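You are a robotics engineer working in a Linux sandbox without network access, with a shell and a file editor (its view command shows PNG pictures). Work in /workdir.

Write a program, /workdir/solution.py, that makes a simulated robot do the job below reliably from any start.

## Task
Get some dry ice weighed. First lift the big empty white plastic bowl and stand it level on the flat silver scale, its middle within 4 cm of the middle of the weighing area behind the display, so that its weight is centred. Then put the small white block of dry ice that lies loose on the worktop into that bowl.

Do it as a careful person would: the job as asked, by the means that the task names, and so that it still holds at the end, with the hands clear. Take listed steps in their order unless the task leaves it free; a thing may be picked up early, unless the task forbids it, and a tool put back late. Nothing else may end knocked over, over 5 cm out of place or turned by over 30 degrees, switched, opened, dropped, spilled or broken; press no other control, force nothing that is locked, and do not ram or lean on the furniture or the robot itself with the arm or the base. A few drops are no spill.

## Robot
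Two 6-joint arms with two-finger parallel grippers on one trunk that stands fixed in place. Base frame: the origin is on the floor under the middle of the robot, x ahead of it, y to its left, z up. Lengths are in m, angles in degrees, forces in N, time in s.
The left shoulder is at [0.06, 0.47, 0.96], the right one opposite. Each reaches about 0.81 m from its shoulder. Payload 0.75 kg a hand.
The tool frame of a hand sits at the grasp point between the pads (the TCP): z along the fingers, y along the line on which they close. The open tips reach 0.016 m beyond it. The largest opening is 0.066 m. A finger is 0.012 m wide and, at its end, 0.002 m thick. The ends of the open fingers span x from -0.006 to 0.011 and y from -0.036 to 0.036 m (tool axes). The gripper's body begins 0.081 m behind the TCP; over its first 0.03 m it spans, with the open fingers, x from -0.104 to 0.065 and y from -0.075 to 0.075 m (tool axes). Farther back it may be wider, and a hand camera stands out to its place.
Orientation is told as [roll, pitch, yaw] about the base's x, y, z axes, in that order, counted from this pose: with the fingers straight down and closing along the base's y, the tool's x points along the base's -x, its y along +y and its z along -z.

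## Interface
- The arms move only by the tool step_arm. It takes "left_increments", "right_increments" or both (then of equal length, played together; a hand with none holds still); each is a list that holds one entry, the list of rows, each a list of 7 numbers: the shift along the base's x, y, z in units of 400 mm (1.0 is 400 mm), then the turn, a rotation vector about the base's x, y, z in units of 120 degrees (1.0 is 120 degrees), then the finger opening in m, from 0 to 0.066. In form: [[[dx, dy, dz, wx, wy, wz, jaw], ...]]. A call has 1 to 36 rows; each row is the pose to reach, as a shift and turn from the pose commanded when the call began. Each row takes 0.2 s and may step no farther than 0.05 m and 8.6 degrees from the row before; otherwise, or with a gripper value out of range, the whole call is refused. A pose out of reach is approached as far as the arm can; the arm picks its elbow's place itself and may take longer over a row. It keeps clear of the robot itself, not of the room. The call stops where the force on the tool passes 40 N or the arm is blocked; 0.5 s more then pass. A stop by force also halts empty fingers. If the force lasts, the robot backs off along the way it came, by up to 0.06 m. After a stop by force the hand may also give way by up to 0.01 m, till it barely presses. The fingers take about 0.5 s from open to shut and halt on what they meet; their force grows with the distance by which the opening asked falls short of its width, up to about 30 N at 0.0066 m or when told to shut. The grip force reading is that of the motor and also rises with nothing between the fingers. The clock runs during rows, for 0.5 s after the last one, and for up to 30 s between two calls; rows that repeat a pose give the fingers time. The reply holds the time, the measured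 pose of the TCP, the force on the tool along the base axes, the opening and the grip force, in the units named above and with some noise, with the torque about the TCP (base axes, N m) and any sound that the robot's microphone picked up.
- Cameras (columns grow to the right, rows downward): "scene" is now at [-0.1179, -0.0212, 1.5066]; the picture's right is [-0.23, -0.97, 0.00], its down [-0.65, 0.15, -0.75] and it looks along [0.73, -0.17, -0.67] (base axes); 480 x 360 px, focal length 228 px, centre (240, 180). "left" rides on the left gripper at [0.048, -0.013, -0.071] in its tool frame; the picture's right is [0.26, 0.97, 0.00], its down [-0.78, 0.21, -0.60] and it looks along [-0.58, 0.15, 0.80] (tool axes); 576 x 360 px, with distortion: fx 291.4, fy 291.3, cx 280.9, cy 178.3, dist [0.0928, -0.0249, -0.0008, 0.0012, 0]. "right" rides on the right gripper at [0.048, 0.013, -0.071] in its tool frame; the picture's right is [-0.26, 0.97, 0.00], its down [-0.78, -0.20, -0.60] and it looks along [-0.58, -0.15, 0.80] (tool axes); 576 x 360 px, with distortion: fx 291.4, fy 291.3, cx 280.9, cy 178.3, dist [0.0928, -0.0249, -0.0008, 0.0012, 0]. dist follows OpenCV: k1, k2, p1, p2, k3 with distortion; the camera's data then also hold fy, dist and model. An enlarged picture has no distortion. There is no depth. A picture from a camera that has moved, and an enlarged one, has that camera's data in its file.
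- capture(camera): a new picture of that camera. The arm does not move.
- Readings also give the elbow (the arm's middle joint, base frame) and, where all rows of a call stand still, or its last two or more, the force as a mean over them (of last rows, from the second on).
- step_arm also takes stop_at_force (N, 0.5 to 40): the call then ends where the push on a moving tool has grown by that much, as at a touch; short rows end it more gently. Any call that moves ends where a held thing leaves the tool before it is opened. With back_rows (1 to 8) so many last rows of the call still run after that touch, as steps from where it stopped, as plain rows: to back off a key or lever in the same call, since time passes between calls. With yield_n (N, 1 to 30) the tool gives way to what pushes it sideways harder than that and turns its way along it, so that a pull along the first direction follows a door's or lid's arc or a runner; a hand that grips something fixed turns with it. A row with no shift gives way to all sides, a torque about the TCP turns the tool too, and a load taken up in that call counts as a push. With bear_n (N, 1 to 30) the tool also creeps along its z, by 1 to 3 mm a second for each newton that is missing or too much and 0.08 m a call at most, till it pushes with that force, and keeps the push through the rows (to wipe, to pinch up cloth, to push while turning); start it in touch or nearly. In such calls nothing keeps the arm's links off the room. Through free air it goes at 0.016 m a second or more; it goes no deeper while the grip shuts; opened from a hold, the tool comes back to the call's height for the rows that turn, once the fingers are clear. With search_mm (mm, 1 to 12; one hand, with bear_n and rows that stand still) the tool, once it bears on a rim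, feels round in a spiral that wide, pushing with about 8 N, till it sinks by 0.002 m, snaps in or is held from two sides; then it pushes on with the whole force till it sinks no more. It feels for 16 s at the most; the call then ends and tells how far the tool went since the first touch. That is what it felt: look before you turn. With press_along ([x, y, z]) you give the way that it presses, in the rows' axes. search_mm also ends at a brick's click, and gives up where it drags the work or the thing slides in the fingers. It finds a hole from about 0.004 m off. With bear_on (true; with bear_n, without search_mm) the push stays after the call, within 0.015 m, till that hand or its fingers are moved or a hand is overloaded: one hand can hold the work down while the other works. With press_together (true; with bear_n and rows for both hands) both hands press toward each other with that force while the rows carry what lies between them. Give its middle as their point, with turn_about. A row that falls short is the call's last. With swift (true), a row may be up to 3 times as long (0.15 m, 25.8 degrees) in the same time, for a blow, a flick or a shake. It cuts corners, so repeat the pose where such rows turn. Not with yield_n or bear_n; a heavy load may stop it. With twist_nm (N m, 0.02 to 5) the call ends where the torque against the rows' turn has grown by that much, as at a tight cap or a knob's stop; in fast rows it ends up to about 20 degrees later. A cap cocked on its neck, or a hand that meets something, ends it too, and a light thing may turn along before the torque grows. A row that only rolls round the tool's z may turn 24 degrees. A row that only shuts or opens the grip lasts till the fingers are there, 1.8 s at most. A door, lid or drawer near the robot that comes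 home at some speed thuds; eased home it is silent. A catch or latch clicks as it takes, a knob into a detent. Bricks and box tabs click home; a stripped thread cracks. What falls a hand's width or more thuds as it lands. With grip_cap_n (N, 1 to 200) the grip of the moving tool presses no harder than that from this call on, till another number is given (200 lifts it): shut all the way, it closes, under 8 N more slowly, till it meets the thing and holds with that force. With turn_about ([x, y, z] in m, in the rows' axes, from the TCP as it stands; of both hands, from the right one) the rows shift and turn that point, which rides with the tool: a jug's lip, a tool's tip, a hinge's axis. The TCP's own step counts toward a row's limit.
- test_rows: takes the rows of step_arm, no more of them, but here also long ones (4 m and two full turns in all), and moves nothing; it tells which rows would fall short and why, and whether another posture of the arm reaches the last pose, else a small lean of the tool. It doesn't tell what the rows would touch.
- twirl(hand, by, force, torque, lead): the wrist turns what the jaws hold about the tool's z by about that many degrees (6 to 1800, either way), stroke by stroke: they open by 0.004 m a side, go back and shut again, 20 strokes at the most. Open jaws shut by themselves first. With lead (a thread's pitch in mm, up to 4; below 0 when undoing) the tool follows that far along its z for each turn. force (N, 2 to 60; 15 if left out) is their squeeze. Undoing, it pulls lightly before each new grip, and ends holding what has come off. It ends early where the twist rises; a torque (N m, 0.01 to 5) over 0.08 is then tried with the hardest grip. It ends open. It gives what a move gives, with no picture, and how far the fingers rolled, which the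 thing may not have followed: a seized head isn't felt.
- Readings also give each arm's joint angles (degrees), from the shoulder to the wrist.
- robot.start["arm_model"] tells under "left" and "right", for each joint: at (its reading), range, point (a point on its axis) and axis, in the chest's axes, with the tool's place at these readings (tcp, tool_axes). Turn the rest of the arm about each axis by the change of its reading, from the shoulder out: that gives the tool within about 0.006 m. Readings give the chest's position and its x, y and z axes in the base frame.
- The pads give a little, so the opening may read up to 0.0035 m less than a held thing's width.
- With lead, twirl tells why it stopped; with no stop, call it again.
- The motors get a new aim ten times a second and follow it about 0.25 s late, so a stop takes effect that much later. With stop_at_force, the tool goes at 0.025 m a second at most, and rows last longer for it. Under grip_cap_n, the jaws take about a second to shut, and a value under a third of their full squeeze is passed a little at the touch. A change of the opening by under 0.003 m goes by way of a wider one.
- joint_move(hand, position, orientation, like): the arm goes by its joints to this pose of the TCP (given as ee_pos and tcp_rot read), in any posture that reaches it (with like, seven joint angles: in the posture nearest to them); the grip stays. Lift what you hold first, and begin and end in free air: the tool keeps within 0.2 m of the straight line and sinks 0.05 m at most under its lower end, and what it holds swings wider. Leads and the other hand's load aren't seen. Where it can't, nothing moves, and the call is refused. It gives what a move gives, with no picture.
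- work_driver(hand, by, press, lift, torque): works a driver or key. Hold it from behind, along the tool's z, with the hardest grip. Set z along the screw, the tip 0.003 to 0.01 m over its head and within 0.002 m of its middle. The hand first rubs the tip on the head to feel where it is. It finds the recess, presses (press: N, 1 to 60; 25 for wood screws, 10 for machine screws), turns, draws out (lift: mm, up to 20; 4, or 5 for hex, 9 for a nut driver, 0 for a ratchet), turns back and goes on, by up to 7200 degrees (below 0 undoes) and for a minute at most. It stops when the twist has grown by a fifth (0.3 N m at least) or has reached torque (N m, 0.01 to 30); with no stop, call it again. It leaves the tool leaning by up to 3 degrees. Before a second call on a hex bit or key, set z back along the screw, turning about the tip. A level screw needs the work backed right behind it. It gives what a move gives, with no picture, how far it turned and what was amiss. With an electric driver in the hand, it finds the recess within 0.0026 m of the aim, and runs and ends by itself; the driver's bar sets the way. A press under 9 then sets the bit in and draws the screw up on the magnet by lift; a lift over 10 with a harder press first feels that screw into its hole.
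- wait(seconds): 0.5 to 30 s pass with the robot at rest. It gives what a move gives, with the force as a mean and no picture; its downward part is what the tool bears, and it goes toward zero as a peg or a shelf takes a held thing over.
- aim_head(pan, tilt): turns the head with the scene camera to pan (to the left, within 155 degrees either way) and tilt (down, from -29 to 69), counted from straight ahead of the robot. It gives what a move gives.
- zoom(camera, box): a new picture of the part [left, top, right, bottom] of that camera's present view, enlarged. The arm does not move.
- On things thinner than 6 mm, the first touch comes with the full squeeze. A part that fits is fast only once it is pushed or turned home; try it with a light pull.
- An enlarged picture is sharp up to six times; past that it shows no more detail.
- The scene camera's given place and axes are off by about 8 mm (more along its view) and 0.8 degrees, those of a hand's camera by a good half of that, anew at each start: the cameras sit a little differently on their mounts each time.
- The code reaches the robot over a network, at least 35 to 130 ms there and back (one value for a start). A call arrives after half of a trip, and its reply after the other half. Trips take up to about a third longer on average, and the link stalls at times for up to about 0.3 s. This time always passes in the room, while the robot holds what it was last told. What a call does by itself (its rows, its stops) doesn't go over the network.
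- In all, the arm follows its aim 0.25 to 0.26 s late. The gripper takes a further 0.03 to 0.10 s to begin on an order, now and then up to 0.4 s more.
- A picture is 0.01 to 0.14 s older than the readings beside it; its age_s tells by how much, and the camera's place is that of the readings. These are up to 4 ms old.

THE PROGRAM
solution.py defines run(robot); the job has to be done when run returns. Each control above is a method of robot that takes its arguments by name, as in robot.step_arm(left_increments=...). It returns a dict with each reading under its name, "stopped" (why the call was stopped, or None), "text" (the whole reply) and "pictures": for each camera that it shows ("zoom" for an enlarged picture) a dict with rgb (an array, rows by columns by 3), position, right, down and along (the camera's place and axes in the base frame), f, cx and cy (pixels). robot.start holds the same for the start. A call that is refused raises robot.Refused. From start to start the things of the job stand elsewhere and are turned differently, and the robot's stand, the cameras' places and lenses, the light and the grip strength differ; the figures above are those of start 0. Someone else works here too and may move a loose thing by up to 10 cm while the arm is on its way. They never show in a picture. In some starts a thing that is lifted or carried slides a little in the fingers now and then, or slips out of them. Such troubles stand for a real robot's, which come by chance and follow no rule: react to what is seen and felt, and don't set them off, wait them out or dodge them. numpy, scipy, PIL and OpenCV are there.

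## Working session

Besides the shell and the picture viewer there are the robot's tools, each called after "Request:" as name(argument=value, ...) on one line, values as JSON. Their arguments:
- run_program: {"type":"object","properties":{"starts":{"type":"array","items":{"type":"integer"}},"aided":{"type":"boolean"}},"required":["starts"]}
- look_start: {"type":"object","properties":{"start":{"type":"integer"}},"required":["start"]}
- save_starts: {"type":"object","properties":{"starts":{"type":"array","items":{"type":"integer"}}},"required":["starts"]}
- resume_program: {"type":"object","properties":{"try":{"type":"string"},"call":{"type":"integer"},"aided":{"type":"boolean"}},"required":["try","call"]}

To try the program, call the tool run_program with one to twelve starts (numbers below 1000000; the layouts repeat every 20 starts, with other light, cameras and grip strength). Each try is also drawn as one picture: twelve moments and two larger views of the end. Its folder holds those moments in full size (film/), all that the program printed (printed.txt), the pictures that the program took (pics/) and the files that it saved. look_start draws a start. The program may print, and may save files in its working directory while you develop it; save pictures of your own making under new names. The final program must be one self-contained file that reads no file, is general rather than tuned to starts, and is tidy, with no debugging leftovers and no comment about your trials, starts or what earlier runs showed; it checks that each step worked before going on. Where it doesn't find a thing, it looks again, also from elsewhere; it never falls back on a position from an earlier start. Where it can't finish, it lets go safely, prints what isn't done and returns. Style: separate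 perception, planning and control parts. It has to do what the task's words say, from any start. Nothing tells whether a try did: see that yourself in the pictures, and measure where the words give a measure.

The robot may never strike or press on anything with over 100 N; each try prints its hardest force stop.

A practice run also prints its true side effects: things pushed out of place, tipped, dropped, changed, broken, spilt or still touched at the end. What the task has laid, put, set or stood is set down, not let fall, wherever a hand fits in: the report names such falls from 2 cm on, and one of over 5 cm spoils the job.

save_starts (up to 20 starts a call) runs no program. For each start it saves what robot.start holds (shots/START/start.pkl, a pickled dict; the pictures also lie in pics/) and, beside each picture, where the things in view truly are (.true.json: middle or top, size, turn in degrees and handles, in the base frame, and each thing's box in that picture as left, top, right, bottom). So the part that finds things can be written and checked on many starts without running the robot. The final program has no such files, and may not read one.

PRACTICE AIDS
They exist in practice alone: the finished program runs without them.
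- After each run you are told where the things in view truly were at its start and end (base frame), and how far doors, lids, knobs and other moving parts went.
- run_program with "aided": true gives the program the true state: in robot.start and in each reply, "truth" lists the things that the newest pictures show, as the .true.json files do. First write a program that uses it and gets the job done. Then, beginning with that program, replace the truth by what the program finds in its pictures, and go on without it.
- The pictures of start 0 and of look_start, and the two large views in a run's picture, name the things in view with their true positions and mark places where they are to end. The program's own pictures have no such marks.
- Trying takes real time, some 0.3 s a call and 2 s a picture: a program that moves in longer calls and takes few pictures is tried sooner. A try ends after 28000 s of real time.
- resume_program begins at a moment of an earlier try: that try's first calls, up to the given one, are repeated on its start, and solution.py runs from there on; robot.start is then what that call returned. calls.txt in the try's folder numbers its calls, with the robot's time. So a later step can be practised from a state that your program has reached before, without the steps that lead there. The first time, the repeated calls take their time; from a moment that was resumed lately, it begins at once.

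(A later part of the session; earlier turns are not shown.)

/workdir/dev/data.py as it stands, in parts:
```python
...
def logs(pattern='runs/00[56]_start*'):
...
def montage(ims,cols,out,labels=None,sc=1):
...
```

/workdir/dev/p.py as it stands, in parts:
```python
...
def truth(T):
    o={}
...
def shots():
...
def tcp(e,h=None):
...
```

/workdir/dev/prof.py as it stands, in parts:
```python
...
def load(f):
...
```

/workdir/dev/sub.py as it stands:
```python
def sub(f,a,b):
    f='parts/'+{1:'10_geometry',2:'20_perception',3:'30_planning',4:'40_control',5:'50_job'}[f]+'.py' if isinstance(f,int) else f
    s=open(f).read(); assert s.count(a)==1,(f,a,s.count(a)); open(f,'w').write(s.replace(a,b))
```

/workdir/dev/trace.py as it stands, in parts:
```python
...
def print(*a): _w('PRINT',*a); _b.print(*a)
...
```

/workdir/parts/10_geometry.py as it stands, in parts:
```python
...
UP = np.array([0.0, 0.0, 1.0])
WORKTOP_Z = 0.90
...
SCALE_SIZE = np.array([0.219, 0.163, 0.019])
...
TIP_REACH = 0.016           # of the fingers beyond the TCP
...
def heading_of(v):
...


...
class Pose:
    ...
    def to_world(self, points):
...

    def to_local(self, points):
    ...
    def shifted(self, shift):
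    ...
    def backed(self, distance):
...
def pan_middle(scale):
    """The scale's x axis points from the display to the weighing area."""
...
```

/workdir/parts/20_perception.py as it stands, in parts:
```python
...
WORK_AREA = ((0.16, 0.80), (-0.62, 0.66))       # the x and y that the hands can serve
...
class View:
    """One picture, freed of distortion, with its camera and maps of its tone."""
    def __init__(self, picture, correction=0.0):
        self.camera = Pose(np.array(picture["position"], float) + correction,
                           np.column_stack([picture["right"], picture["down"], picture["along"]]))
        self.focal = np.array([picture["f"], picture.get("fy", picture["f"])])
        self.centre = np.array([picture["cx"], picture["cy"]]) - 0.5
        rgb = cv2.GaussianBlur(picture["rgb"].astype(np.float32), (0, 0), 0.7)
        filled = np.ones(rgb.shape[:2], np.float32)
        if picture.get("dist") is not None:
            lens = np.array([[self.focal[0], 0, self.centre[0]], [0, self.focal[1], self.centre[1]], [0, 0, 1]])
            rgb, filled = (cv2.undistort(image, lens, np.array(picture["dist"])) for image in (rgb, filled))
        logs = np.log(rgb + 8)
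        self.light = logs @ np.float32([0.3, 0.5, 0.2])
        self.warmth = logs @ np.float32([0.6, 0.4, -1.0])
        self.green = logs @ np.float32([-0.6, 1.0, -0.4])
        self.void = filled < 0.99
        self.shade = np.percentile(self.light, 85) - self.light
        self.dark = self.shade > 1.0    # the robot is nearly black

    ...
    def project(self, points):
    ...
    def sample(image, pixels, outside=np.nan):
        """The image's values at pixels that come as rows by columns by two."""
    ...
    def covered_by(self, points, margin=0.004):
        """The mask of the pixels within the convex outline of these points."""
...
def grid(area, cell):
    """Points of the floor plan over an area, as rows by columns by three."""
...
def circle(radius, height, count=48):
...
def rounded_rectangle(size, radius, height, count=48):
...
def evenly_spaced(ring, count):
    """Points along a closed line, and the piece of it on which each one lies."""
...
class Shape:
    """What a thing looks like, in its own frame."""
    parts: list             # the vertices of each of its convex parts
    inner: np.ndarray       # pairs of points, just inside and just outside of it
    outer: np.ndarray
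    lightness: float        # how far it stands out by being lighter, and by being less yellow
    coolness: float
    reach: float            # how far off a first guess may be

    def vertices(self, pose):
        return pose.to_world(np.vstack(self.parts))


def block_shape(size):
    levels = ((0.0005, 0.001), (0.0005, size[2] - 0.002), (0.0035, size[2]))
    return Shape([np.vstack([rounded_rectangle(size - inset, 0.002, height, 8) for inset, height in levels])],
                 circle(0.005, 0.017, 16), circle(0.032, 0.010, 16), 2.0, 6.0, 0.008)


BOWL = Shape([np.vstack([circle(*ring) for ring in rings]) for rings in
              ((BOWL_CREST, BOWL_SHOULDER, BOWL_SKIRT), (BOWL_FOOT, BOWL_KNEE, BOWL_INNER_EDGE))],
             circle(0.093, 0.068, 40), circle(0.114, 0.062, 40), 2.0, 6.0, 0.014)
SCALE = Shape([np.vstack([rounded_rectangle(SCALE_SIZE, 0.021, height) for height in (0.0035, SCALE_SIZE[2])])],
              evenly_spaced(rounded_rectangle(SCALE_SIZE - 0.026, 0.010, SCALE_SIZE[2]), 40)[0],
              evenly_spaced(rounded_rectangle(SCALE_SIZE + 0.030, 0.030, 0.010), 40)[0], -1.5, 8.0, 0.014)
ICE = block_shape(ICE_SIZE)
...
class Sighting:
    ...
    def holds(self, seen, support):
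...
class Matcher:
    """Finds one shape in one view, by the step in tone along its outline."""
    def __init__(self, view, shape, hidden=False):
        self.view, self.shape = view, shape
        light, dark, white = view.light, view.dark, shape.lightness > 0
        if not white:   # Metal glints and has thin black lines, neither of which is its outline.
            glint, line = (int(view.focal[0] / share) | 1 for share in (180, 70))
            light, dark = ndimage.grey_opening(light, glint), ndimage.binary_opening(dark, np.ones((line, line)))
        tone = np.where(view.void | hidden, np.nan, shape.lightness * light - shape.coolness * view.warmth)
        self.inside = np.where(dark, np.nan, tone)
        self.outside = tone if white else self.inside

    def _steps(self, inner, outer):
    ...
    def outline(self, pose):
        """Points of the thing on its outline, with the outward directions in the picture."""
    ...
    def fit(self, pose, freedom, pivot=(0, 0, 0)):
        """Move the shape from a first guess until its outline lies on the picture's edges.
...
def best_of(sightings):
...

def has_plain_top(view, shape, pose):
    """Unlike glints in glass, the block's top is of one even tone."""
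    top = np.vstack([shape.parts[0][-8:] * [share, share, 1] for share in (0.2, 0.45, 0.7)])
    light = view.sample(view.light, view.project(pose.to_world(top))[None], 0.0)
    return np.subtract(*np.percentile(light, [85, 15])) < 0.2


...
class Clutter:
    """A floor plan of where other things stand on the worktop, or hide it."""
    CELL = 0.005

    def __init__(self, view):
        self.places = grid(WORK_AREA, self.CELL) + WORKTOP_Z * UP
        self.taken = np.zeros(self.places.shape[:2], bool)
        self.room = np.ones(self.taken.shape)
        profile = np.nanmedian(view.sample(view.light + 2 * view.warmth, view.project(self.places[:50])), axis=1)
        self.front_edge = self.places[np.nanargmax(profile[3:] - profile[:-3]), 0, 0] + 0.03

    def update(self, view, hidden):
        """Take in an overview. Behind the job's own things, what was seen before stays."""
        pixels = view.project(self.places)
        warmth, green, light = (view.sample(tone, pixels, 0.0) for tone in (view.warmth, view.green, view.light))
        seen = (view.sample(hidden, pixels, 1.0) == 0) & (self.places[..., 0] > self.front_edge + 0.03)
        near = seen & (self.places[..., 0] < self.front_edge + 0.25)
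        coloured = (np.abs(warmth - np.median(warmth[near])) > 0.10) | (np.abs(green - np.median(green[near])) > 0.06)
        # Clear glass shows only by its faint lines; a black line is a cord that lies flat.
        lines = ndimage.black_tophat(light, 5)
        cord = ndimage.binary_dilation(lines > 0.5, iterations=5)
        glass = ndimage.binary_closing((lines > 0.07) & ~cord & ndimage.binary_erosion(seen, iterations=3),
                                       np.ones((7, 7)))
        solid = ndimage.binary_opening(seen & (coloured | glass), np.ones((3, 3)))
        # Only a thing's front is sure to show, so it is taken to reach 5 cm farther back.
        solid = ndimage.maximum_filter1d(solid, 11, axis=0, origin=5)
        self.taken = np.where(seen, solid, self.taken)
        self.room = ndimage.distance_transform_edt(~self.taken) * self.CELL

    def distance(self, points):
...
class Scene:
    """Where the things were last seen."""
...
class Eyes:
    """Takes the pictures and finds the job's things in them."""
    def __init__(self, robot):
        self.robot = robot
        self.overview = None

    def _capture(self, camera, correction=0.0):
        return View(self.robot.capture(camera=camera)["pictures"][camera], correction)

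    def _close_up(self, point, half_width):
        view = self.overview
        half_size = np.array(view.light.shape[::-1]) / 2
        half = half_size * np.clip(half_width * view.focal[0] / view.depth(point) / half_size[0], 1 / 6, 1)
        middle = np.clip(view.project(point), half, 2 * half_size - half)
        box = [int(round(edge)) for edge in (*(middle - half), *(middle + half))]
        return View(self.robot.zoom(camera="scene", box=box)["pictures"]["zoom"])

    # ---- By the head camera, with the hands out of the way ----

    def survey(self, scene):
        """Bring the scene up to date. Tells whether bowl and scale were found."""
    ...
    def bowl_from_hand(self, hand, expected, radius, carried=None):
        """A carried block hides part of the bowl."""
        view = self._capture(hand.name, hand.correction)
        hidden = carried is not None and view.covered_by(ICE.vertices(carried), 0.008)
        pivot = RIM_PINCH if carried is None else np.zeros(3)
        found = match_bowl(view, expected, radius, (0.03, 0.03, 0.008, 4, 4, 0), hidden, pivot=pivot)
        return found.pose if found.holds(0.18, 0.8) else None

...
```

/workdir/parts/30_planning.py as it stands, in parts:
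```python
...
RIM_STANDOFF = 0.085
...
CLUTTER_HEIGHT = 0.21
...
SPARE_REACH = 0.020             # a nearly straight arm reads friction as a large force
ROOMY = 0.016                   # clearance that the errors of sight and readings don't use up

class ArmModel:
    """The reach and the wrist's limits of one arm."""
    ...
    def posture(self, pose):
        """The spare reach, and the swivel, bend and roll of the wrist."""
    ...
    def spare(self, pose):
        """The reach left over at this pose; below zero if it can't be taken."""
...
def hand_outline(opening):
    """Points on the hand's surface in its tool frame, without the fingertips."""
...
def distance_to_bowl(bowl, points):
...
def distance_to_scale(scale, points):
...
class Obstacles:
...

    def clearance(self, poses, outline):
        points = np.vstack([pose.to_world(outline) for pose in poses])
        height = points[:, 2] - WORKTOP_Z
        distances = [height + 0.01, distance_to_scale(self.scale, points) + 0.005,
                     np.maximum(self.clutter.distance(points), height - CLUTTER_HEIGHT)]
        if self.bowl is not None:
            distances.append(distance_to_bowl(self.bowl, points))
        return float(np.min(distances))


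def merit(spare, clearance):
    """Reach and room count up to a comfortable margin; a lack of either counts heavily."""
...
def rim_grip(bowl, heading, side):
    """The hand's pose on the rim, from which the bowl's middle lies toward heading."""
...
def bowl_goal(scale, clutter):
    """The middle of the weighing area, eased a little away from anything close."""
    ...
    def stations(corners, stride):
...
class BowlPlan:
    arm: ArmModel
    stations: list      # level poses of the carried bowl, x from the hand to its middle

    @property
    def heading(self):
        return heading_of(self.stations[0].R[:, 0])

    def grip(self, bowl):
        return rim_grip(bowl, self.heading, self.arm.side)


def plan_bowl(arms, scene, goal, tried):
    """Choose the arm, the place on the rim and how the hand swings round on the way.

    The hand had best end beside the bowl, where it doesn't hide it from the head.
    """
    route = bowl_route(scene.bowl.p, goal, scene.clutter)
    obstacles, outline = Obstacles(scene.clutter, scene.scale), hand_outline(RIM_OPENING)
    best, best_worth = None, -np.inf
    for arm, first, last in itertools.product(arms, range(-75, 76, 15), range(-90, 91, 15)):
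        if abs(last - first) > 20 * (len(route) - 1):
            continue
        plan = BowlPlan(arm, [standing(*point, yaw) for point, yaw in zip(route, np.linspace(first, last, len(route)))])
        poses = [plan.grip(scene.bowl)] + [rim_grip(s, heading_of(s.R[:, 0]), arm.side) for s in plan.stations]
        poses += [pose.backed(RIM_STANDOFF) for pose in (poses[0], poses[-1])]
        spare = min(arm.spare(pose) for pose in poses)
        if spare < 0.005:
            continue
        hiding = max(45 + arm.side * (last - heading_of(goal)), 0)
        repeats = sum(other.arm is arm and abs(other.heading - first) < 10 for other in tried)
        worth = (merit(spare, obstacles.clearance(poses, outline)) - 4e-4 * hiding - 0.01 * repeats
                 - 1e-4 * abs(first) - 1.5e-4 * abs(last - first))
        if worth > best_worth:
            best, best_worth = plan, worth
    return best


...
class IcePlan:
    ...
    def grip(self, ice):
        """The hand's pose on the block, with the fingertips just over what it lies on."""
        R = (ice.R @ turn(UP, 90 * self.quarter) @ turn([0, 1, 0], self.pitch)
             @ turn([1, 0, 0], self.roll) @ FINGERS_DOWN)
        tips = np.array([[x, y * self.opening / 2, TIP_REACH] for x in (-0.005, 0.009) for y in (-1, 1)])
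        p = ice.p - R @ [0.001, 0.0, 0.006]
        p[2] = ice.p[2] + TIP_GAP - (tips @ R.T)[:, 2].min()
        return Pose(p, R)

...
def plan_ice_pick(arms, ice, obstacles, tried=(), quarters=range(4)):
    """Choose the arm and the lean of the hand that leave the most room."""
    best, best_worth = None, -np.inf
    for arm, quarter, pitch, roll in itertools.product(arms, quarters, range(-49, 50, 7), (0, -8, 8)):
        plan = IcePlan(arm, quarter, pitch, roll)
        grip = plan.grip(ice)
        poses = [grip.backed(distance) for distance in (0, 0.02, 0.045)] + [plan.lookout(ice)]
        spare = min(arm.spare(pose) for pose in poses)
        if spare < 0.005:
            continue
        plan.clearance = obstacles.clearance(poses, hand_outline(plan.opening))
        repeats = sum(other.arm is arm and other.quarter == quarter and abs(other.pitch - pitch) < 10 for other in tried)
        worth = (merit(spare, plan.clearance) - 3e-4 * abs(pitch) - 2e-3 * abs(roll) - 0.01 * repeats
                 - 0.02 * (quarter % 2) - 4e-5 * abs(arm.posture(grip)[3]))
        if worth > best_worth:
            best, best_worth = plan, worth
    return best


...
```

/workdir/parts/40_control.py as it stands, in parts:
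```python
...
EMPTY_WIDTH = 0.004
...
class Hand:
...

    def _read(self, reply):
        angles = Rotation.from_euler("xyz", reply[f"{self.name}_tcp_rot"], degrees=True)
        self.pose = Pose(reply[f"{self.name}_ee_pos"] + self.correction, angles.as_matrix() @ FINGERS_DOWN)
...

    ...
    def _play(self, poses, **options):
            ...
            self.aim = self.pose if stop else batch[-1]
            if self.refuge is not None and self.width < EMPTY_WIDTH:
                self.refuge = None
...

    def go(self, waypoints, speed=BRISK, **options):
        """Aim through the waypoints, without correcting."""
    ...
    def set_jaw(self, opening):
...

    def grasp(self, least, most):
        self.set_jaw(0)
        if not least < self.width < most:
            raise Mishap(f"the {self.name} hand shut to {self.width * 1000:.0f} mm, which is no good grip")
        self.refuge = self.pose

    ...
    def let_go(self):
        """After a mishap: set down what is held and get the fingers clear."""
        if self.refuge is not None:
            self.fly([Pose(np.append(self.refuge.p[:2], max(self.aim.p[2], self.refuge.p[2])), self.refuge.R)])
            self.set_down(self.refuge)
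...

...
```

```bash
cd /workdir && cp -r parts parts_v2 && cat > /tmp/e1.py <<'EOF'
import sys; sys.path.insert(0,'dev')
from sub import sub
sub(2,'''    parts: list             # the vertices of each of its convex parts
    inner: np.ndarray       # pairs of points, just inside and just outside of it
    outer: np.ndarray
    lightness: float        # how far it stands out by being lighter, and by being less yellow
    coolness: float
    reach: float            # how far off a first guess may be
''','''    parts: list             # the vertices of each of its convex parts
    surface: str            # white, metal or black
    lightness: float        # how far it stands out by being lighter, and by being less yellow
    coolness: float
    reach: float            # how far off a first guess may be
    inner: np.ndarray = None    # pairs of points, just inside and just outside of it
    outer: np.ndarray = None
''')
sub(2,'''                 circle(0.005, 0.017, 16), circle(0.032, 0.010, 16), 2.0, 6.0, 0.008)

''','''                 "white", 2.0, 6.0, 0.008, circle(0.005, 0.017, 16), circle(0.032, 0.010, 16))


def fingertips_shape(opening):
    sections = (((-0.0014, 0.0082), 0.0014, TIP_REACH), ((-0.0073, 0.0141), 0.0154, -0.014))
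    tip = np.array([[x, opening / 2 + y, z] for xs, thickness, z in sections for x in xs for y in (0, thickness)])
    return Shape([tip, tip * [1, -1, 1]], "black", -1.0, 0.0, 0.007)

''')
sub(2,'''             circle(0.093, 0.068, 40), circle(0.114, 0.062, 40), 2.0, 6.0, 0.014)''',
'''             "white", 2.0, 6.0, 0.014, circle(0.093, 0.068, 40), circle(0.114, 0.062, 40))''')
sub(2,'''              evenly_spaced(rounded_rectangle(SCALE_SIZE - 0.026, 0.010, SCALE_SIZE[2]), 40)[0],
              evenly_spaced(rounded_rectangle(SCALE_SIZE + 0.030, 0.030, 0.010), 40)[0], -1.5, 8.0, 0.014)''',
'''              "metal", -1.5, 8.0, 0.014,
              evenly_spaced(rounded_rectangle(SCALE_SIZE - 0.026, 0.010, SCALE_SIZE[2]), 40)[0],
              evenly_spaced(rounded_rectangle(SCALE_SIZE + 0.030, 0.030, 0.010), 40)[0])''')
sub(2,'''        light, dark, white = view.light, view.dark, shape.lightness > 0
        if not white:   # Metal glints and has thin black lines, neither of which is its outline.
''','''        light, dark = view.light, view.dark
        if shape.surface == "metal":    # It glints and has thin black lines, neither of which is its outline.
''')
sub(2,'''        self.inside = np.where(dark, np.nan, tone)
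        self.outside = tone if white else self.inside
''','''        self.inside = tone if shape.surface == "black" else np.where(dark, np.nan, tone)
        self.outside = self.inside if shape.surface == "metal" else tone
''')
sub(2,'''def has_plain_top(view, shape, pose):''','''def match_fingertips(view, hand, opening):
    """Where the camera sees the empty hand."""
    shape = fingertips_shape(opening)
    ends = [view.covered_by(hand.to_world(part[:4]), 0.018) for part in shape.parts]
    matcher = Matcher(view, shape, ~np.any(ends, axis=0))
    seeds = [hand.shifted(hand.R @ [x, y, 0]) for x in (-0.007, 0, 0.007) for y in (-0.005, 0.005)]
    return best_of([matcher.fit(seed, (0.01, 0.01, 0.01, 0, 0, 0)) for seed in seeds])


def has_plain_top(view, shape, pose):''')
EOF
python /tmp/e1.py && cat > dev/t22.py <<'EOF'
import sys; sys.path.insert(0,'dev')
from p import *
ref=pickle.load(open('/tmp/tips.pkl','rb')) if os.path.exists('/tmp/tips.pkl') else {}
for r,L in logs(sys.argv[1]):
    out={}
    for e in L:
        if e['cam'] not in('left','right'): continue
        if e['read'][e['cam']+'_grasp_force']>8: continue
        v=View(e['pic']); T=tcp(e); w=e['read'][e['cam']+'_width']; t=time.time()
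        s=match_fingertips(v,T,w); d=T.to_local(s.pose.p)*1000
        out.setdefault(e['cam'],[]).append(f"{d} w{w*1000:.0f} {s.seen:.2f}/{s.support:.2f}")
    for c in out: print(r[-2:],c[0],ref.get((r[4:],c)),'|',' '.join(out[c]))
print(time.time()-t)
EOF
python dev/t22.py 'runs/010_*'
```

```text
21 r [ 0.3  2.4 -4.7] | [ 0.3  2.8 -4.2] w66 0.46/0.98 [ 0.3  2.5 -4. ] w52 0.47/1.00
21 l [-2.5  0.9  7.8] | [-2.2  1.   6.9] w66 0.57/0.97 [-2.6  0.5  7. ] w66 0.57/0.99
26 r [-3.  -2.3  6.3] | [-2.8 -2.4  6.3] w66 0.56/0.96 [-2.  -2.4  4.9] w52 0.56/1.00
26 l [-0.6  1.2 -3.7] | [ 0.4  0.2 -2.9] w66 0.47/1.00 [ 0.3  0.3 -3.4] w66 0.47/1.00
30 r [-4.3  2.6 -0.6] | [-4.3  2.8 -0.3] w66 0.48/1.00 [-4.2  2.6 -1.1] w52 0.48/1.00
30 l [ 4.1  4.5 -4.1] | [ 4.9  3.9 -5.4] w66 0.46/0.99 [ 4.3  3.4 -5.5] w66 0.45/0.99 [ 3.8  3.7 -5.7] w52 0.47/0.84
32 r [-2.1 -1.8 -3.2] | [-2.  -1.9 -2.7] w66 0.46/0.98 [-1.6 -2.  -3. ] w66 0.45/0.96 [-1.7 -2.5 -2.6] w52 0.47/1.00 [-1.8 -2.  -2.6] w37 0.49/0.94 [-1.7 -2.3 -3.1] w52 0.47/1.00
32 l [1.  1.5 3.4] | [ 4.  -1.8 -3.8] w66 0.47/0.97 [ 3.9 -1.9 -4.4] w52 0.49/0.95
33 r [-2.  -0.3  3.7] | [-2.  -0.3  4.1] w66 0.54/0.99 [-1.8 -1.   3.8] w52 0.55/1.00
33 l [ 6.1 -3.  -6.5] | [ 6.1 -3.  -5.8] w66 0.46/1.00 [ 6.3 -3.1 -5.8] w52 0.49/1.00
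34 r [2.2 3.1 0.5] | [2.2 3.1 0.9] w66 0.53/1.00 [2.3 2.6 0.5] w52 0.54/1.00
34 l [ 2.9 -2.9 -4.7] | [ 2.7 -2.9 -4.3] w66 0.47/1.00 [ 2.6 -3.3 -4.1] w52 0.48/1.00
35 r [-6.4  3.   3.4] | [-6.4  3.1  3.5] w66 0.52/1.00 [-5.9  3.   3.3] w52 0.53/1.00
35 l [ 2.8  3.3 -1.8] | [ 2.5  3.2 -1.5] w66 0.49/1.00 [ 2.5  3.6 -1.5] w52 0.51/1.00
36 r [-2.3 -0.8  1.3] | [-2.3 -0.8  1.5] w66 0.51/1.00 [-2.3 -1.   1.6] w52 0.53/1.00
36 l [-0.2 -1.9  7. ] | [ 1.8 -2.1 -1.2] w66 0.51/0.93 [ 2.1 -2.3 -1.3] w52 0.52/0.91
37 r [ 3.3 -3.6 -4.5] | [ 3.1 -3.5 -4. ] w66 0.47/1.00 [ 3.4 -3.8 -3.7] w52 0.48/1.00
37 l [-1.6  0.2  6.8] | [-1.6  0.1  6.7] w66 0.58/0.95 [-1.5  0.2  5.7] w52 0.58/1.00 [-0.4 -1.7  6.4] w62 0.60/0.94 [-0.4 -1.6  6.1] w52 0.61/0.97 [-1.3  0.2  6.6] w66 0.59/0.96 [-1.5  0.   5.8] w52 0.58/1.00 [-1.9 -0.2  6.8] w66 0.57/0.93 [-1.6 -0.1  5.8] w52 0.58/1.00
38 r [ 2.   0.1 -4.6] | [ 1.9  0.1 -4.1] w66 0.46/1.00 [ 2.  -0.2 -5.2] w52 0.47/1.00
38 l [ 6.8 -1.9 -2.4] | [ 6.7 -1.9 -1.9] w66 0.53/0.98 [ 6.9 -1.5 -2.7] w52 0.53/0.99
39 r [ 6.  0. -4.] | [ 5.9  0.  -3.6] w66 0.48/1.00 [ 5.7 -0.3 -3.7] w52 0.51/1.00
39 l [0.8 0.1 2.9] | [0.9 0.  3. ] w66 0.55/1.00 [ 1.4 -0.2  2.3] w52 0.55/1.00
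0.04657721519470215
```

```bash
cd /workdir && grep -n -E "^[0-9]+ .* l " runs/010_start37/trace.txt | cut -c1-210 | head -24; echo; for k in 33 35 38 39; do grep -B4 -E "^[0-9]+ grasp l" runs/010_start$k/trace.txt | grep -E "^[0-9]+ .* l " | cut -c1-170; echo; done
```

```text
1:1 travel l 1.8 [0.2137, 0.4404, 1.1713] [0.1, 0.0, -0.2] F [9.7, -0.8, 8.3] w 0.0661 0.1   
85:46 travel l 53.8 [0.3792, 0.2851, 1.0096] [-0.7, -0.1, -102.6] F [4.6, -2.1, 5.5] w 0.0661 0.1   
94:49  l 57.3 [0.3691, 0.2578, 0.9619] [0.4, -0.1, -105.5] F [2.2, -0.8, 6.4] w 0.0519 0.1   
98:51  l 59.5 [0.3709, 0.2562, 0.9166] [0.4, 0.1, -105.6] F [5.8, -3.2, 19.7] w 0.0527 1.7   
99:52  l 60.2 [0.371, 0.2563, 0.9166] [0.3, -0.1, -105.5] F [0.7, -2.4, 22.2] w 0.0527 2.3   
100:53  l 61.1 [0.3711, 0.2564, 0.9166] [0.6, -0.4, -105.5] F [-0.6, 0.9, 23.9] w 0.0524 2.3   
101:54 grasp l 61.9 [0.3705, 0.2566, 0.9169] [0.5, -0.4, -105.2] F [2.6, -1.9, 0.7] w 0.0373 0.0   stopped in row 1 (left hand): the force on the tool passed its limit at 40 N (the readings
103:55 release l 63.2 [0.372, 0.2569, 0.9181] [0.9, -0.4, -105.3] F [6.0, -2.4, 1.1] w 0.0617 0.2   
104:56 fly l 65.1 [0.3695, 0.2583, 0.9768] [-1.1, 0.2, -105.5] F [0.9, 0.5, -10.0] w 0.0625 0.1   
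105:57 travel l 70.3 [0.2143, 0.4366, 1.1734] [0.7, 0.3, -0.9] F [7.3, -3.0, 8.4] w 0.0625 0.1   
118:63 travel l 77.3 [0.3675, 0.244, 1.0073] [1.9, -0.8, 74.7] F [8.6, -7.4, 4.4] w 0.0625 0.1   
127:66  l 80.7 [0.3691, 0.2604, 0.9537] [0.6, -0.4, 74.3] F [11.7, -9.3, 1.0] w 0.0525 0.2   
131:68  l 82.7 [0.3706, 0.2639, 0.9231] [-1.8, 0.9, 73.4] F [1.3, -2.1, 6.7] w 0.0525 0.0   
132:69  l 83.6 [0.3708, 0.264, 0.9172] [-0.7, 0.3, 73.4] F [-11.3, 7.5, 10.4] w 0.0529 1.1   
133:70  l 84.4 [0.3712, 0.2638, 0.9169] [-0.2, 0.0, 73.4] F [-14.2, 11.5, 16.7] w 0.0531 2.1   
134:71 grasp l 85.2 [0.374, 0.2632, 0.9172] [-0.7, -0.3, 73.5] F [6.0, -3.8, 1.0] w 0.0457 0.0   stopped in row 1 (left hand): the force on the tool passed its limit at 40 N (the readings
136:72 release l 86.4 [0.3756, 0.2633, 0.9179] [-1.1, -0.2, 73.8] F [9.6, -4.1, 1.1] w 0.0649 0.0   
137:73 fly l 88.1 [0.3714, 0.2641, 0.977] [0.8, -0.4, 73.9] F [0.2, -0.3, -9.4] w 0.0659 0.0   
138:74 travel l 92.1 [0.2135, 0.4384, 1.1735] [-0.2, 1.3, 0.0] F [8.5, -2.8, 9.2] w 0.0659 0.2   
151:80 travel l 99.2 [0.3724, 0.2616, 1.0129] [-1.6, 15.2, -103.8] F [6.9, -6.0, 5.5] w 0.0659 0.1   
160:83  l 102.8 [0.3665, 0.2594, 0.9512] [-1.0, 0.5, -106.4] F [13.5, -10.2, 0.6] w 0.0518 0.2   
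164:85  l 104.5 [0.3698, 0.2573, 0.9248] [1.8, -0.9, -106.3] F [1.7, -2.3, 7.2] w 0.0518 0.0   
165:86  l 105.5 [0.3691, 0.2579, 0.917] [0.7, -0.5, -106.3] F [-8.7, 5.9, 10.9] w 0.0518 0.2   
166:87  l 106.2 [0.3696, 0.2576, 0.9166] [0.3, -0.3, -106.6] F [-14.9, 10.2, 16.2] w 0.0524 2.5   

50  l 59.4 [0.4834, 0.2566, 0.938] [-1.6, 0.0, 65.2] F [7.2, -3.5, 3.5] w 0.0523 0.1   
51  l 60.4 [0.482, 0.256, 0.9292] [-0.4, 0.0, 65.0] F [-13.2, 6.5, -1.1] w 0.0523 0.1   
52  l 61.4 [0.4835, 0.2553, 0.9255] [0.1, 0.0, 64.5] F [-14.1, 8.9, -3.3] w 0.0523 0.1   
53 grasp l 62.8 [0.4846, 0.2543, 0.9258] [0.1, 0.1, 64.3] F [2.6, -0.9, 4.4] w 0.02 23.8   

51  l 60.8 [0.4018, 0.2379, 0.9212] [-0.2, -0.3, -22.5] F [1.6, -1.8, 5.2] w 0.0522 0.1   
52 grasp l 62.2 [0.4023, 0.2387, 0.9207] [0.0, -0.3, -22.5] F [2.2, -1.6, 9.3] w 0.0198 32.7   

57  l 66.5 [0.4975, 0.292, 0.936] [-1.3, 0.1, 68.8] F [7.4, -3.5, 4.5] w 0.0519 0.1   
58  l 67.5 [0.4964, 0.2928, 0.9272] [-1.0, 0.1, 68.5] F [2.9, -0.8, 6.3] w 0.0519 0.1   
59  l 68.3 [0.4947, 0.2925, 0.9187] [0.3, -0.1, 68.5] F [-12.5, 6.4, -1.3] w 0.0519 0.0   
60 grasp l 69.7 [0.4948, 0.2925, 0.9181] [0.4, -0.2, 68.5] F [-4.9, 1.5, 3.2] w 0.0198 32.6   

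60  l 62.0 [0.4513, 0.1942, 0.9163] [0.0, -0.3, -29.4] F [1.1, -1.2, 7.9] w 0.052 0.0   
61 grasp l 63.3 [0.4521, 0.1957, 0.9158] [-0.1, -0.2, -29.3] F [1.2, -1.2, 7.9] w 0.0197 30.9   
```

```bash
cd /workdir && cat > /tmp/e2.py <<'EOF'
import sys; sys.path.insert(0,'dev')
from sub import sub
sub(2,'''        self.overview = None

    def _capture(self, camera, correction=0.0):
        return View(self.robot.capture(camera=camera)["pictures"][camera], correction)
''','''        self.overview = None
        self.mount_errors = {"left": np.zeros(3), "right": np.zeros(3)}

    def _capture(self, camera, correction=0.0):
        return View(self.robot.capture(camera=camera)["pictures"][camera], correction)

    def _view_from(self, hand):
        """How the camera really sits on the hand shows by where it sees the fingertips."""
        view = self._capture(hand.name, hand.correction)
        if not hand.holds_something:
            tips = match_fingertips(view, hand.pose, hand.width)
            if tips.holds(0.35, 0.88) and np.linalg.norm(tips.pose.p - hand.pose.p) < 0.018:
                self.mount_errors[hand.name] = hand.pose.to_local(tips.pose.p)
        view.camera = view.camera.shifted(-hand.pose.R @ self.mount_errors[hand.name])
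        return view
''')
sub(2,'''        view = self._capture(hand.name, hand.correction)
        hidden = carried''','''        view = self._view_from(hand)
        hidden = carried''')
sub(2,'''        view = self._capture(hand.name, hand.correction)
        found = match_ice''','''        view = self._view_from(hand)
        found = match_ice''')
sub(4,'''    def _read(self, reply):''','''    @property
    def holds_something(self):
        return self.refuge is not None

    def _read(self, reply):''')
sub(4,"if self.refuge is not None and self.width < EMPTY_WIDTH:","if self.holds_something and self.width < EMPTY_WIDTH:")
sub(4,'''        if self.refuge is not None:
            self.fly''','''        if self.holds_something:
            self.fly''')
sub(4,'''    def grasp(self, least, most):
        self.set_jaw(0)
''','''    def grasp(self, least, most):
        """Friction keeps the hand in place while its aim is eased, in case the fingertips press on something."""
        self.go([self.pose.shifted(0.004 * UP)])
        self.set_jaw(0)
''')
sub(3,"p = ice.p - R @ [0.001, 0.0, 0.006]","p = ice.p - R @ [0.003, 0.0, 0.006]")
EOF
python /tmp/e2.py; cat > dev/replay.py <<'EOF'
import sys; sys.path.insert(0,'dev')
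from p import *
class Fake:
    def __init__(s,L): s.L=L; s.i=0
    def aim_head(s,**k): pass
    def nxt(s,kind):
        e=s.L[s.i]; s.i+=1; assert e['kind']==kind,(e['kind'],kind); return {'pictures':{kind:e['pic']}}
    def capture(s,camera): return s.nxt(camera)
    def zoom(s,**k): return s.nxt('zoom')
SH={k:(s,T) for k,s,T in shots()}
def surveyed(pattern):
    for r,L in logs(pattern):
        k=int(r.split('start')[1]); E=Eyes(Fake(L)); sc=Scene()
        try: E.survey(sc)
        except AssertionError as e: print(r,'replay fails',e); continue
        yield r,k,L,E,sc
EOF
cat > dev/t23.py <<'EOF'
from replay import *
ims=[];lab=[]
for r,k,L,E,sc in surveyed(sys.argv[1]):
    s,T=SH[k%20]; t=truth(T); arms=[ArmModel(s,n) for n in('left','right')]
    goal=bowl_goal(sc.scale,sc.clutter); p=plan_bowl(arms,sc,goal,[]); C=sc.clutter; ov=E.overview
    g=p.grip(sc.bowl); pts=np.vstack([q.to_world(hand_outline(.052)) for q in(g,g.backed(.085))]); rel=pts-sc.bowl.p
    flask=np.linalg.norm(rel[rel[:,2]<.17,:2]-[.014,-.176],axis=1).min()
    print(r,p.arm.name,f"{p.heading:.0f}>{heading_of(p.stations[-1].R[:,0]):.0f} n{len(p.stations)} flask axis {flask*1000:.0f} room {C.distance(pts).min()*1000:.0f} spare {p.arm.spare(g)*1000:.0f} {p.arm.spare(rim_grip(p.stations[-1],heading_of(p.stations[-1].R[:,0]),p.arm.side))*1000:.0f} ease {(goal-pan_middle(sc.scale))[:2]*1000} minx {min(x.p[0] for x in p.stations)-goal[0]:.3f}")
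    im=cv2.remap(L[0]['pic']['rgb'],cv2.resize(ov.project(C.places).astype(np.float32),None,fx=2,fy=2),None,1)
    m=cv2.resize(C.taken.astype(np.uint8),None,fx=2,fy=2,interpolation=0); cv2.drawContours(im,cv2.findContours(m,1,1)[0],-1,(255,0,0),1)
    for q in pts[::3]: u=((q[:2]-C.places[0,0,:2])/.0025).astype(int); cv2.circle(im,(int(u[1]),int(u[0])),0,(0,0,255))
    ims.append(np.ascontiguousarray(im[::-1,::-1])); lab.append(r)
montage(ims[:12],3,'/tmp/a.jpg',lab,1)
if len(ims)>12: montage(ims[12:],3,'/tmp/b.jpg',lab[12:],1)
EOF
cd /workdir && PYTHONPATH=dev python dev/t23.py 'runs/0[01][890]_*'
```

```text
Traceback (most recent call last):
  File "/workdir/dev/t23.py", line 1, in <module>
    from replay import *
  File "/workdir/dev/replay.py", line 2, in <module>
    from p import *
  File "/workdir/dev/p.py", line 2, in <module>
    from data import *
  File "/workdir/dev/data.py", line 1, in <module>
    import pickle, glob, cv2, numpy as np, os
ModuleNotFoundError: No module named 'cv2'
```

View /tmp/b.jpg

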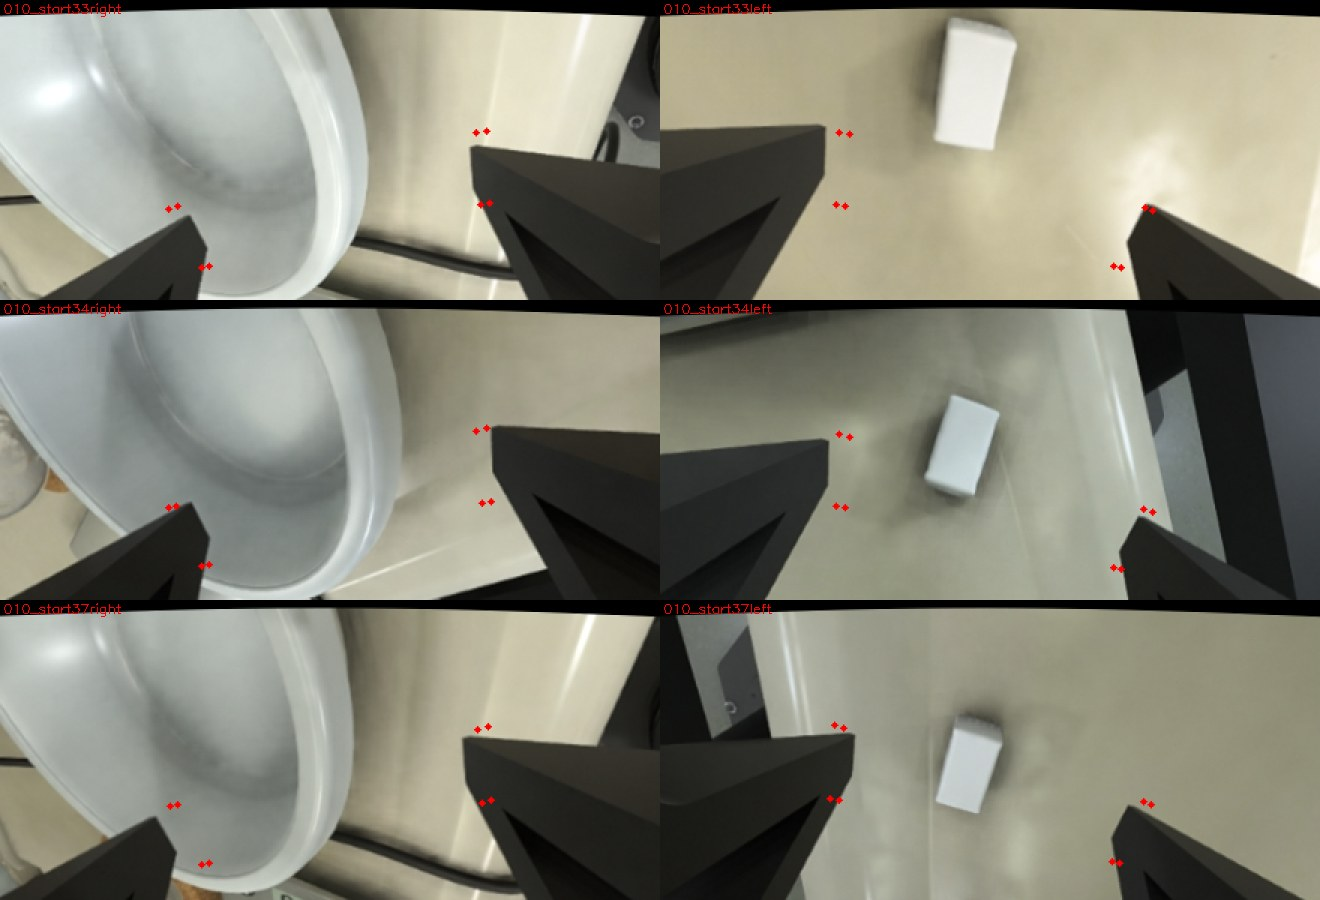

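```bash
cd /workdir && python dev/t23.py 'runs/0[01][890]_*'
```

```text
008_start20 right 15>45 n7 flask axis 124 room 47 spare 266 130 ease [-8.7  5. ] minx -0.015
008_start28 right 15>45 n7 flask axis 124 room 49 spare 332 193 ease [-10.   0.] minx -0.015
009_start21 right 15>60 n7 flask axis 124 room 53 spare 276 145 ease [-10.   0.] minx -0.015
009_start22 right 15>60 n7 flask axis 124 room 51 spare 266 127 ease [-10.   0.] minx -0.015
009_start23 right 15>60 n7 flask axis 124 room 52 spare 274 135 ease [-10.   0.] minx -0.015
009_start24 right 15>45 n7 flask axis 124 room 50 spare 305 183 ease [-10.   0.] minx -0.015
009_start25 right 15>45 n7 flask axis 124 room 52 spare 225 104 ease [-10.   0.] minx -0.015
009_start26 right 15>45 n7 flask axis 124 room 48 spare 236 126 ease [-10.   0.] minx -0.015
009_start27 right 15>45 n7 flask axis 124 room 48 spare 246 139 ease [-8.7  5. ] minx -0.015
009_start29 replay fails ('scene', 'zoom')
009_start30 right 15>45 n7 flask axis 124 room 48 spare 239 111 ease [-8.7  5. ] minx -0.015
009_start31 left -30>-30 n7 flask axis 197 room 116 spare 70 289 ease [-10.   0.] minx -0.015
010_start21 right 15>60 n7 flask axis 124 room 53 spare 276 145 ease [-10.   0.] minx -0.015
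010_start26 right 15>45 n7 flask axis 124 room 48 spare 236 122 ease [-8.7  5. ] minx -0.015
010_start30 right 15>45 n7 flask axis 124 room 48 spare 239 111 ease [-8.7  5. ] minx -0.015
010_start32 right 15>45 n7 flask axis 124 room 50 spare 332 196 ease [-10.   0.] minx -0.015
010_start33 right 15>60 n7 flask axis 124 room 47 spare 258 122 ease [-8.7  5. ] minx -0.015
010_start34 right 60>60 n6 flask axis 35 room -2 spare 248 138 ease [-8.7  5. ] minx 0.000
010_start35 right 15>45 n7 flask axis 124 room 52 spare 309 169 ease [-10.   0.] minx -0.015
010_start36 right 15>45 n7 flask axis 124 room 49 spare 325 195 ease [-10.   0.] minx -0.015
010_start37 right 15>45 n7 flask axis 124 room 48 spare 299 172 ease [-8.7  5. ] minx -0.015
010_start38 right 15>45 n7 flask axis 124 room 50 spare 233 117 ease [-10.   0.] minx -0.015
010_start39 right 15>45 n7 flask axis 124 room 52 spare 308 190 ease [-10.   0.] minx -0.015
```

View /tmp/b.jpg

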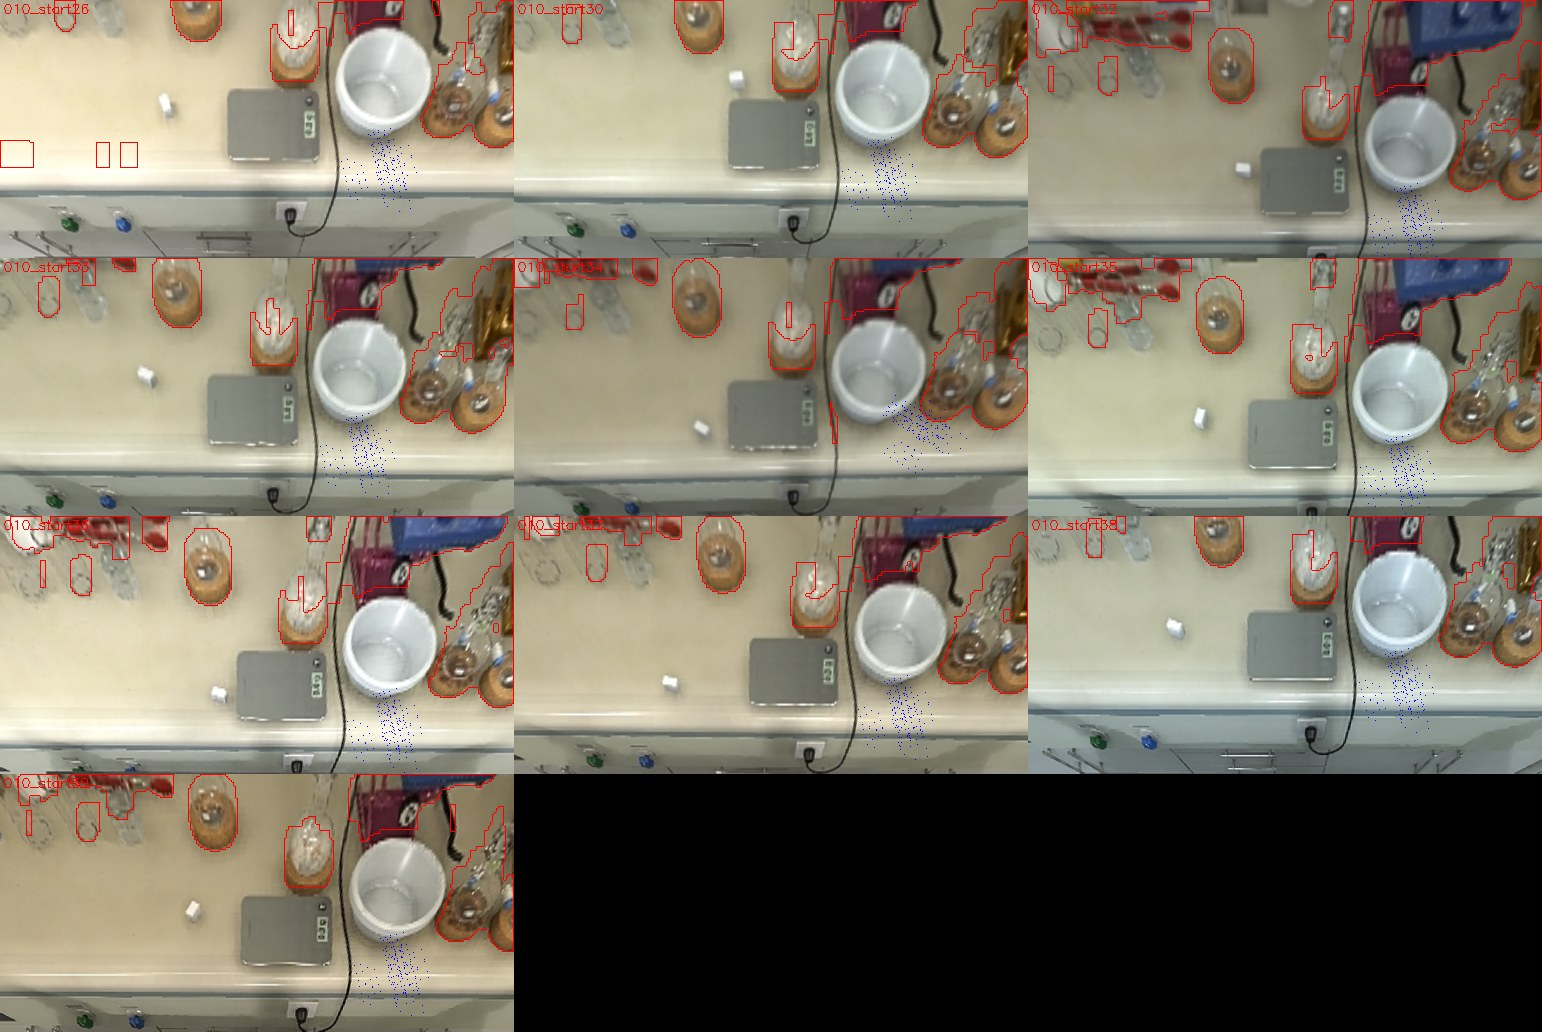

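```bash
cd /workdir && cat > /tmp/e3.py <<'EOF'
import sys; sys.path.insert(0,'dev')
from sub import sub
sub(2,'''    CELL = 0.005

    def __init__(self, view):
        self.places = grid(WORK_AREA, self.CELL) + WORKTOP_Z * UP
        self.taken = np.zeros(self.places.shape[:2], bool)
        self.room = np.ones(self.taken.shape)
''','''    CELL = 0.005
    DOUBT = 0.018   # what only may be glass counts as so much farther off than what surely stands there

    def __init__(self, view):
        self.places = grid(WORK_AREA, self.CELL) + WORKTOP_Z * UP
        self.solid = self.glass = np.zeros(self.places.shape[:2], bool)
        self.room = np.ones(self.solid.shape)
''')
sub(2,'''        # Clear glass shows only by its faint lines; a black line is a cord that lies flat.
        lines = ndimage.black_tophat(light, 5)
        cord = ndimage.binary_dilation(lines > 0.5, iterations=5)
        glass = ndimage.binary_closing((lines > 0.07) & ~cord & ndimage.binary_erosion(seen, iterations=3),
                                       np.ones((7, 7)))
        solid = ndimage.binary_opening(seen & (coloured | glass), np.ones((3, 3)))
        # Only a thing's front is sure to show, so it is taken to reach 5 cm farther back.
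        solid = ndimage.maximum_filter1d(solid, 11, axis=0, origin=5)
        self.taken = np.where(seen, solid, self.taken)
        self.room = ndimage.distance_transform_edt(~self.taken) * self.CELL
''','''        glare = view.sample(view.glare, pixels, 0.0) > 0.5
        # Clear glass shows only by its faint lines; a black line is a cord that lies flat.
        lines = ndimage.black_tophat(light, 5)
        cord = ndimage.binary_dilation(lines > 0.28, iterations=4)
        faint = (lines > 0.07) & ~cord & ndimage.binary_erosion(seen, iterations=3)
        self.solid = np.where(seen, self._footprint(seen & coloured & ~glare), self.solid)
        self.glass = np.where(seen, self._footprint(seen & ndimage.binary_closing(faint, np.ones((7, 7)))), self.glass)
        self.room = np.minimum(self._distances(self.solid), self._distances(self.glass) + self.DOUBT)

    @staticmethod
    def _footprint(mask):
        """Only a thing's front is sure to show, so it is taken to reach 5 cm farther back."""
        return ndimage.maximum_filter1d(ndimage.binary_opening(mask, np.ones((3, 3))), 11, axis=0, origin=5)

    def _distances(self, mask):
        return ndimage.distance_transform_edt(~mask) * self.CELL if mask.any() else np.ones(mask.shape)
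''')
sub(2,'''        self.void = filled < 0.99
''','''        self.void = filled < 0.99
        self.glare = rgb.max(axis=2) > 250
''')
sub(3,'''    def clearance(self, poses, outline):
        points = np.vstack([pose.to_world(outline) for pose in poses])
        height = points[:, 2] - WORKTOP_Z
        distances = [height + 0.01, distance_to_scale(self.scale, points) + 0.005,
                     np.maximum(self.clutter.distance(points), height - CLUTTER_HEIGHT)]
        if self.bowl is not None:
            distances.append(distance_to_bowl(self.bowl, points))
        return float(np.min(distances))
''','''    def _from_clutter(self, points):
        return np.maximum(self.clutter.distance(points), points[:, 2] - WORKTOP_Z - CLUTTER_HEIGHT)

    def clearance(self, poses, outline):
        points = np.vstack([pose.to_world(outline) for pose in poses])
        distances = [points[:, 2] - WORKTOP_Z + 0.01, distance_to_scale(self.scale, points) + 0.005,
                     self._from_clutter(points)]
        if self.bowl is not None:
            distances.append(distance_to_bowl(self.bowl, points))
        return float(np.min(distances))

    def berth(self, poses, outline):
        """The room to the clutter. A hand that has not been aligned yet may be centimetres off."""
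        return min(float(self._from_clutter(np.vstack([pose.to_world(outline) for pose in poses])).min()), WIDE_BERTH)
''')
sub(3,'''ROOMY = 0.016 ''','''WIDE_BERTH = 0.07
ROOMY = 0.016 ''')
sub(3,'''        worth = (merit(spare, obstacles.clearance(poses, outline)) - 4e-4 * hiding - 0.01 * repeats
                 - 1e-4 * abs(first) - 1.5e-4 * abs(last - first))''','''        worth = (merit(spare, obstacles.clearance(poses, outline)) + 0.5 * obstacles.berth(approach, outline)
                 - 4e-4 * hiding - 0.01 * repeats - 1e-4 * abs(first) - 1.5e-4 * abs(last - first))''')
sub(3,'''        poses = [plan.grip(scene.bowl)] + [rim_grip(s, heading_of(s.R[:, 0]), arm.side) for s in plan.stations]
        poses += [pose.backed(RIM_STANDOFF) for pose in (poses[0], poses[-1])]
''','''        approach = [plan.grip(scene.bowl).backed(distance) for distance in (RIM_STANDOFF, 0)]
        carry = [rim_grip(station, heading_of(station.R[:, 0]), arm.side) for station in plan.stations]
        poses = [*approach, *carry, carry[-1].backed(RIM_STANDOFF)]
''')
sub(3,'''        plan.clearance = obstacles.clearance(poses, hand_outline(plan.opening))
''','''        outline = hand_outline(plan.opening)
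        plan.clearance = obstacles.clearance(poses, outline)
''')
sub(3,'''        worth = (merit(spare, plan.clearance) - 3e-4 * abs(pitch) - 2e-3 * abs(roll) - 0.01 * repeats
                 - 0.02 * (quarter % 2) - 4e-5 * abs(arm.posture(grip)[3]))''','''        worth = (merit(spare, plan.clearance) + 0.25 * obstacles.berth(poses[-1:], outline) - 0.01 * repeats
                 - 3e-4 * abs(pitch) - 2e-3 * abs(roll) - 0.02 * (quarter % 2) - 4e-5 * abs(arm.posture(grip)[3]))''')
sub('dev/t23.py',"    m=cv2.resize(C.taken.astype(np.uint8),None,fx=2,fy=2,interpolation=0); cv2.drawContours(im,cv2.findContours(m,1,1)[0],-1,(255,0,0),1)","    for M,col in((C.glass,(0,160,0)),(C.solid,(255,0,0))): m=cv2.resize(M.astype(np.uint8),None,fx=2,fy=2,interpolation=0); cv2.drawContours(im,cv2.findContours(m,1,1)[0],-1,col,1)")
EOF
python /tmp/e3.py; python dev/t23.py 'runs/0[01][890]_*'
```

```text
008_start20 right 0>45 n7 flask axis 154 room 77 spare 242 130 ease [-8.7  5. ] minx -0.015
008_start28 right 0>45 n7 flask axis 154 room 78 spare 307 193 ease [-10.   0.] minx -0.015
009_start21 right 0>60 n7 flask axis 154 room 82 spare 249 145 ease [-10.   0.] minx -0.015
009_start22 right 0>60 n7 flask axis 154 room 80 spare 233 127 ease [-10.   0.] minx -0.015
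009_start23 right 0>60 n7 flask axis 154 room 81 spare 244 135 ease [-10.   0.] minx -0.015
009_start24 right 0>45 n7 flask axis 154 room 79 spare 283 183 ease [-10.   0.] minx -0.015
009_start25 right 0>45 n7 flask axis 154 room 81 spare 202 104 ease [-10.   0.] minx -0.015
009_start26 right 0>45 n7 flask axis 154 room 77 spare 218 126 ease [-10.   0.] minx -0.015
009_start27 right 0>45 n7 flask axis 154 room 76 spare 231 139 ease [-8.7  5. ] minx -0.015
009_start29 replay fails ('scene', 'zoom')
009_start30 right 0>45 n7 flask axis 154 room 77 spare 217 111 ease [-8.7  5. ] minx -0.015
009_start31 left -30>-30 n7 flask axis 197 room 116 spare 70 289 ease [-10.   0.] minx -0.015
010_start21 right 0>60 n7 flask axis 154 room 82 spare 249 145 ease [-10.   0.] minx -0.015
010_start26 right 0>45 n7 flask axis 154 room 77 spare 218 122 ease [-8.7  5. ] minx -0.015
010_start30 right 0>45 n7 flask axis 154 room 77 spare 217 111 ease [-8.7  5. ] minx -0.015
010_start32 right 0>45 n7 flask axis 154 room 80 spare 306 196 ease [-10.   0.] minx -0.015
010_start33 right 0>60 n7 flask axis 154 room 76 spare 231 122 ease [-8.7  5. ] minx -0.015
010_start34 right 0>60 n7 flask axis 154 room 82 spare 241 138 ease [-8.7  5. ] minx -0.015
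010_start35 right 0>45 n7 flask axis 154 room 81 spare 282 169 ease [-10.   0.] minx -0.015
010_start36 right 0>45 n7 flask axis 154 room 78 spare 302 195 ease [-10.   0.] minx -0.015
010_start37 right 0>45 n7 flask axis 154 room 77 spare 278 172 ease [-8.7  5. ] minx -0.015
010_start38 right 0>45 n7 flask axis 154 room 79 spare 212 117 ease [-10.   0.] minx -0.015
010_start39 right 0>45 n7 flask axis 154 room 81 spare 290 190 ease [-10.   0.] minx -0.015
```

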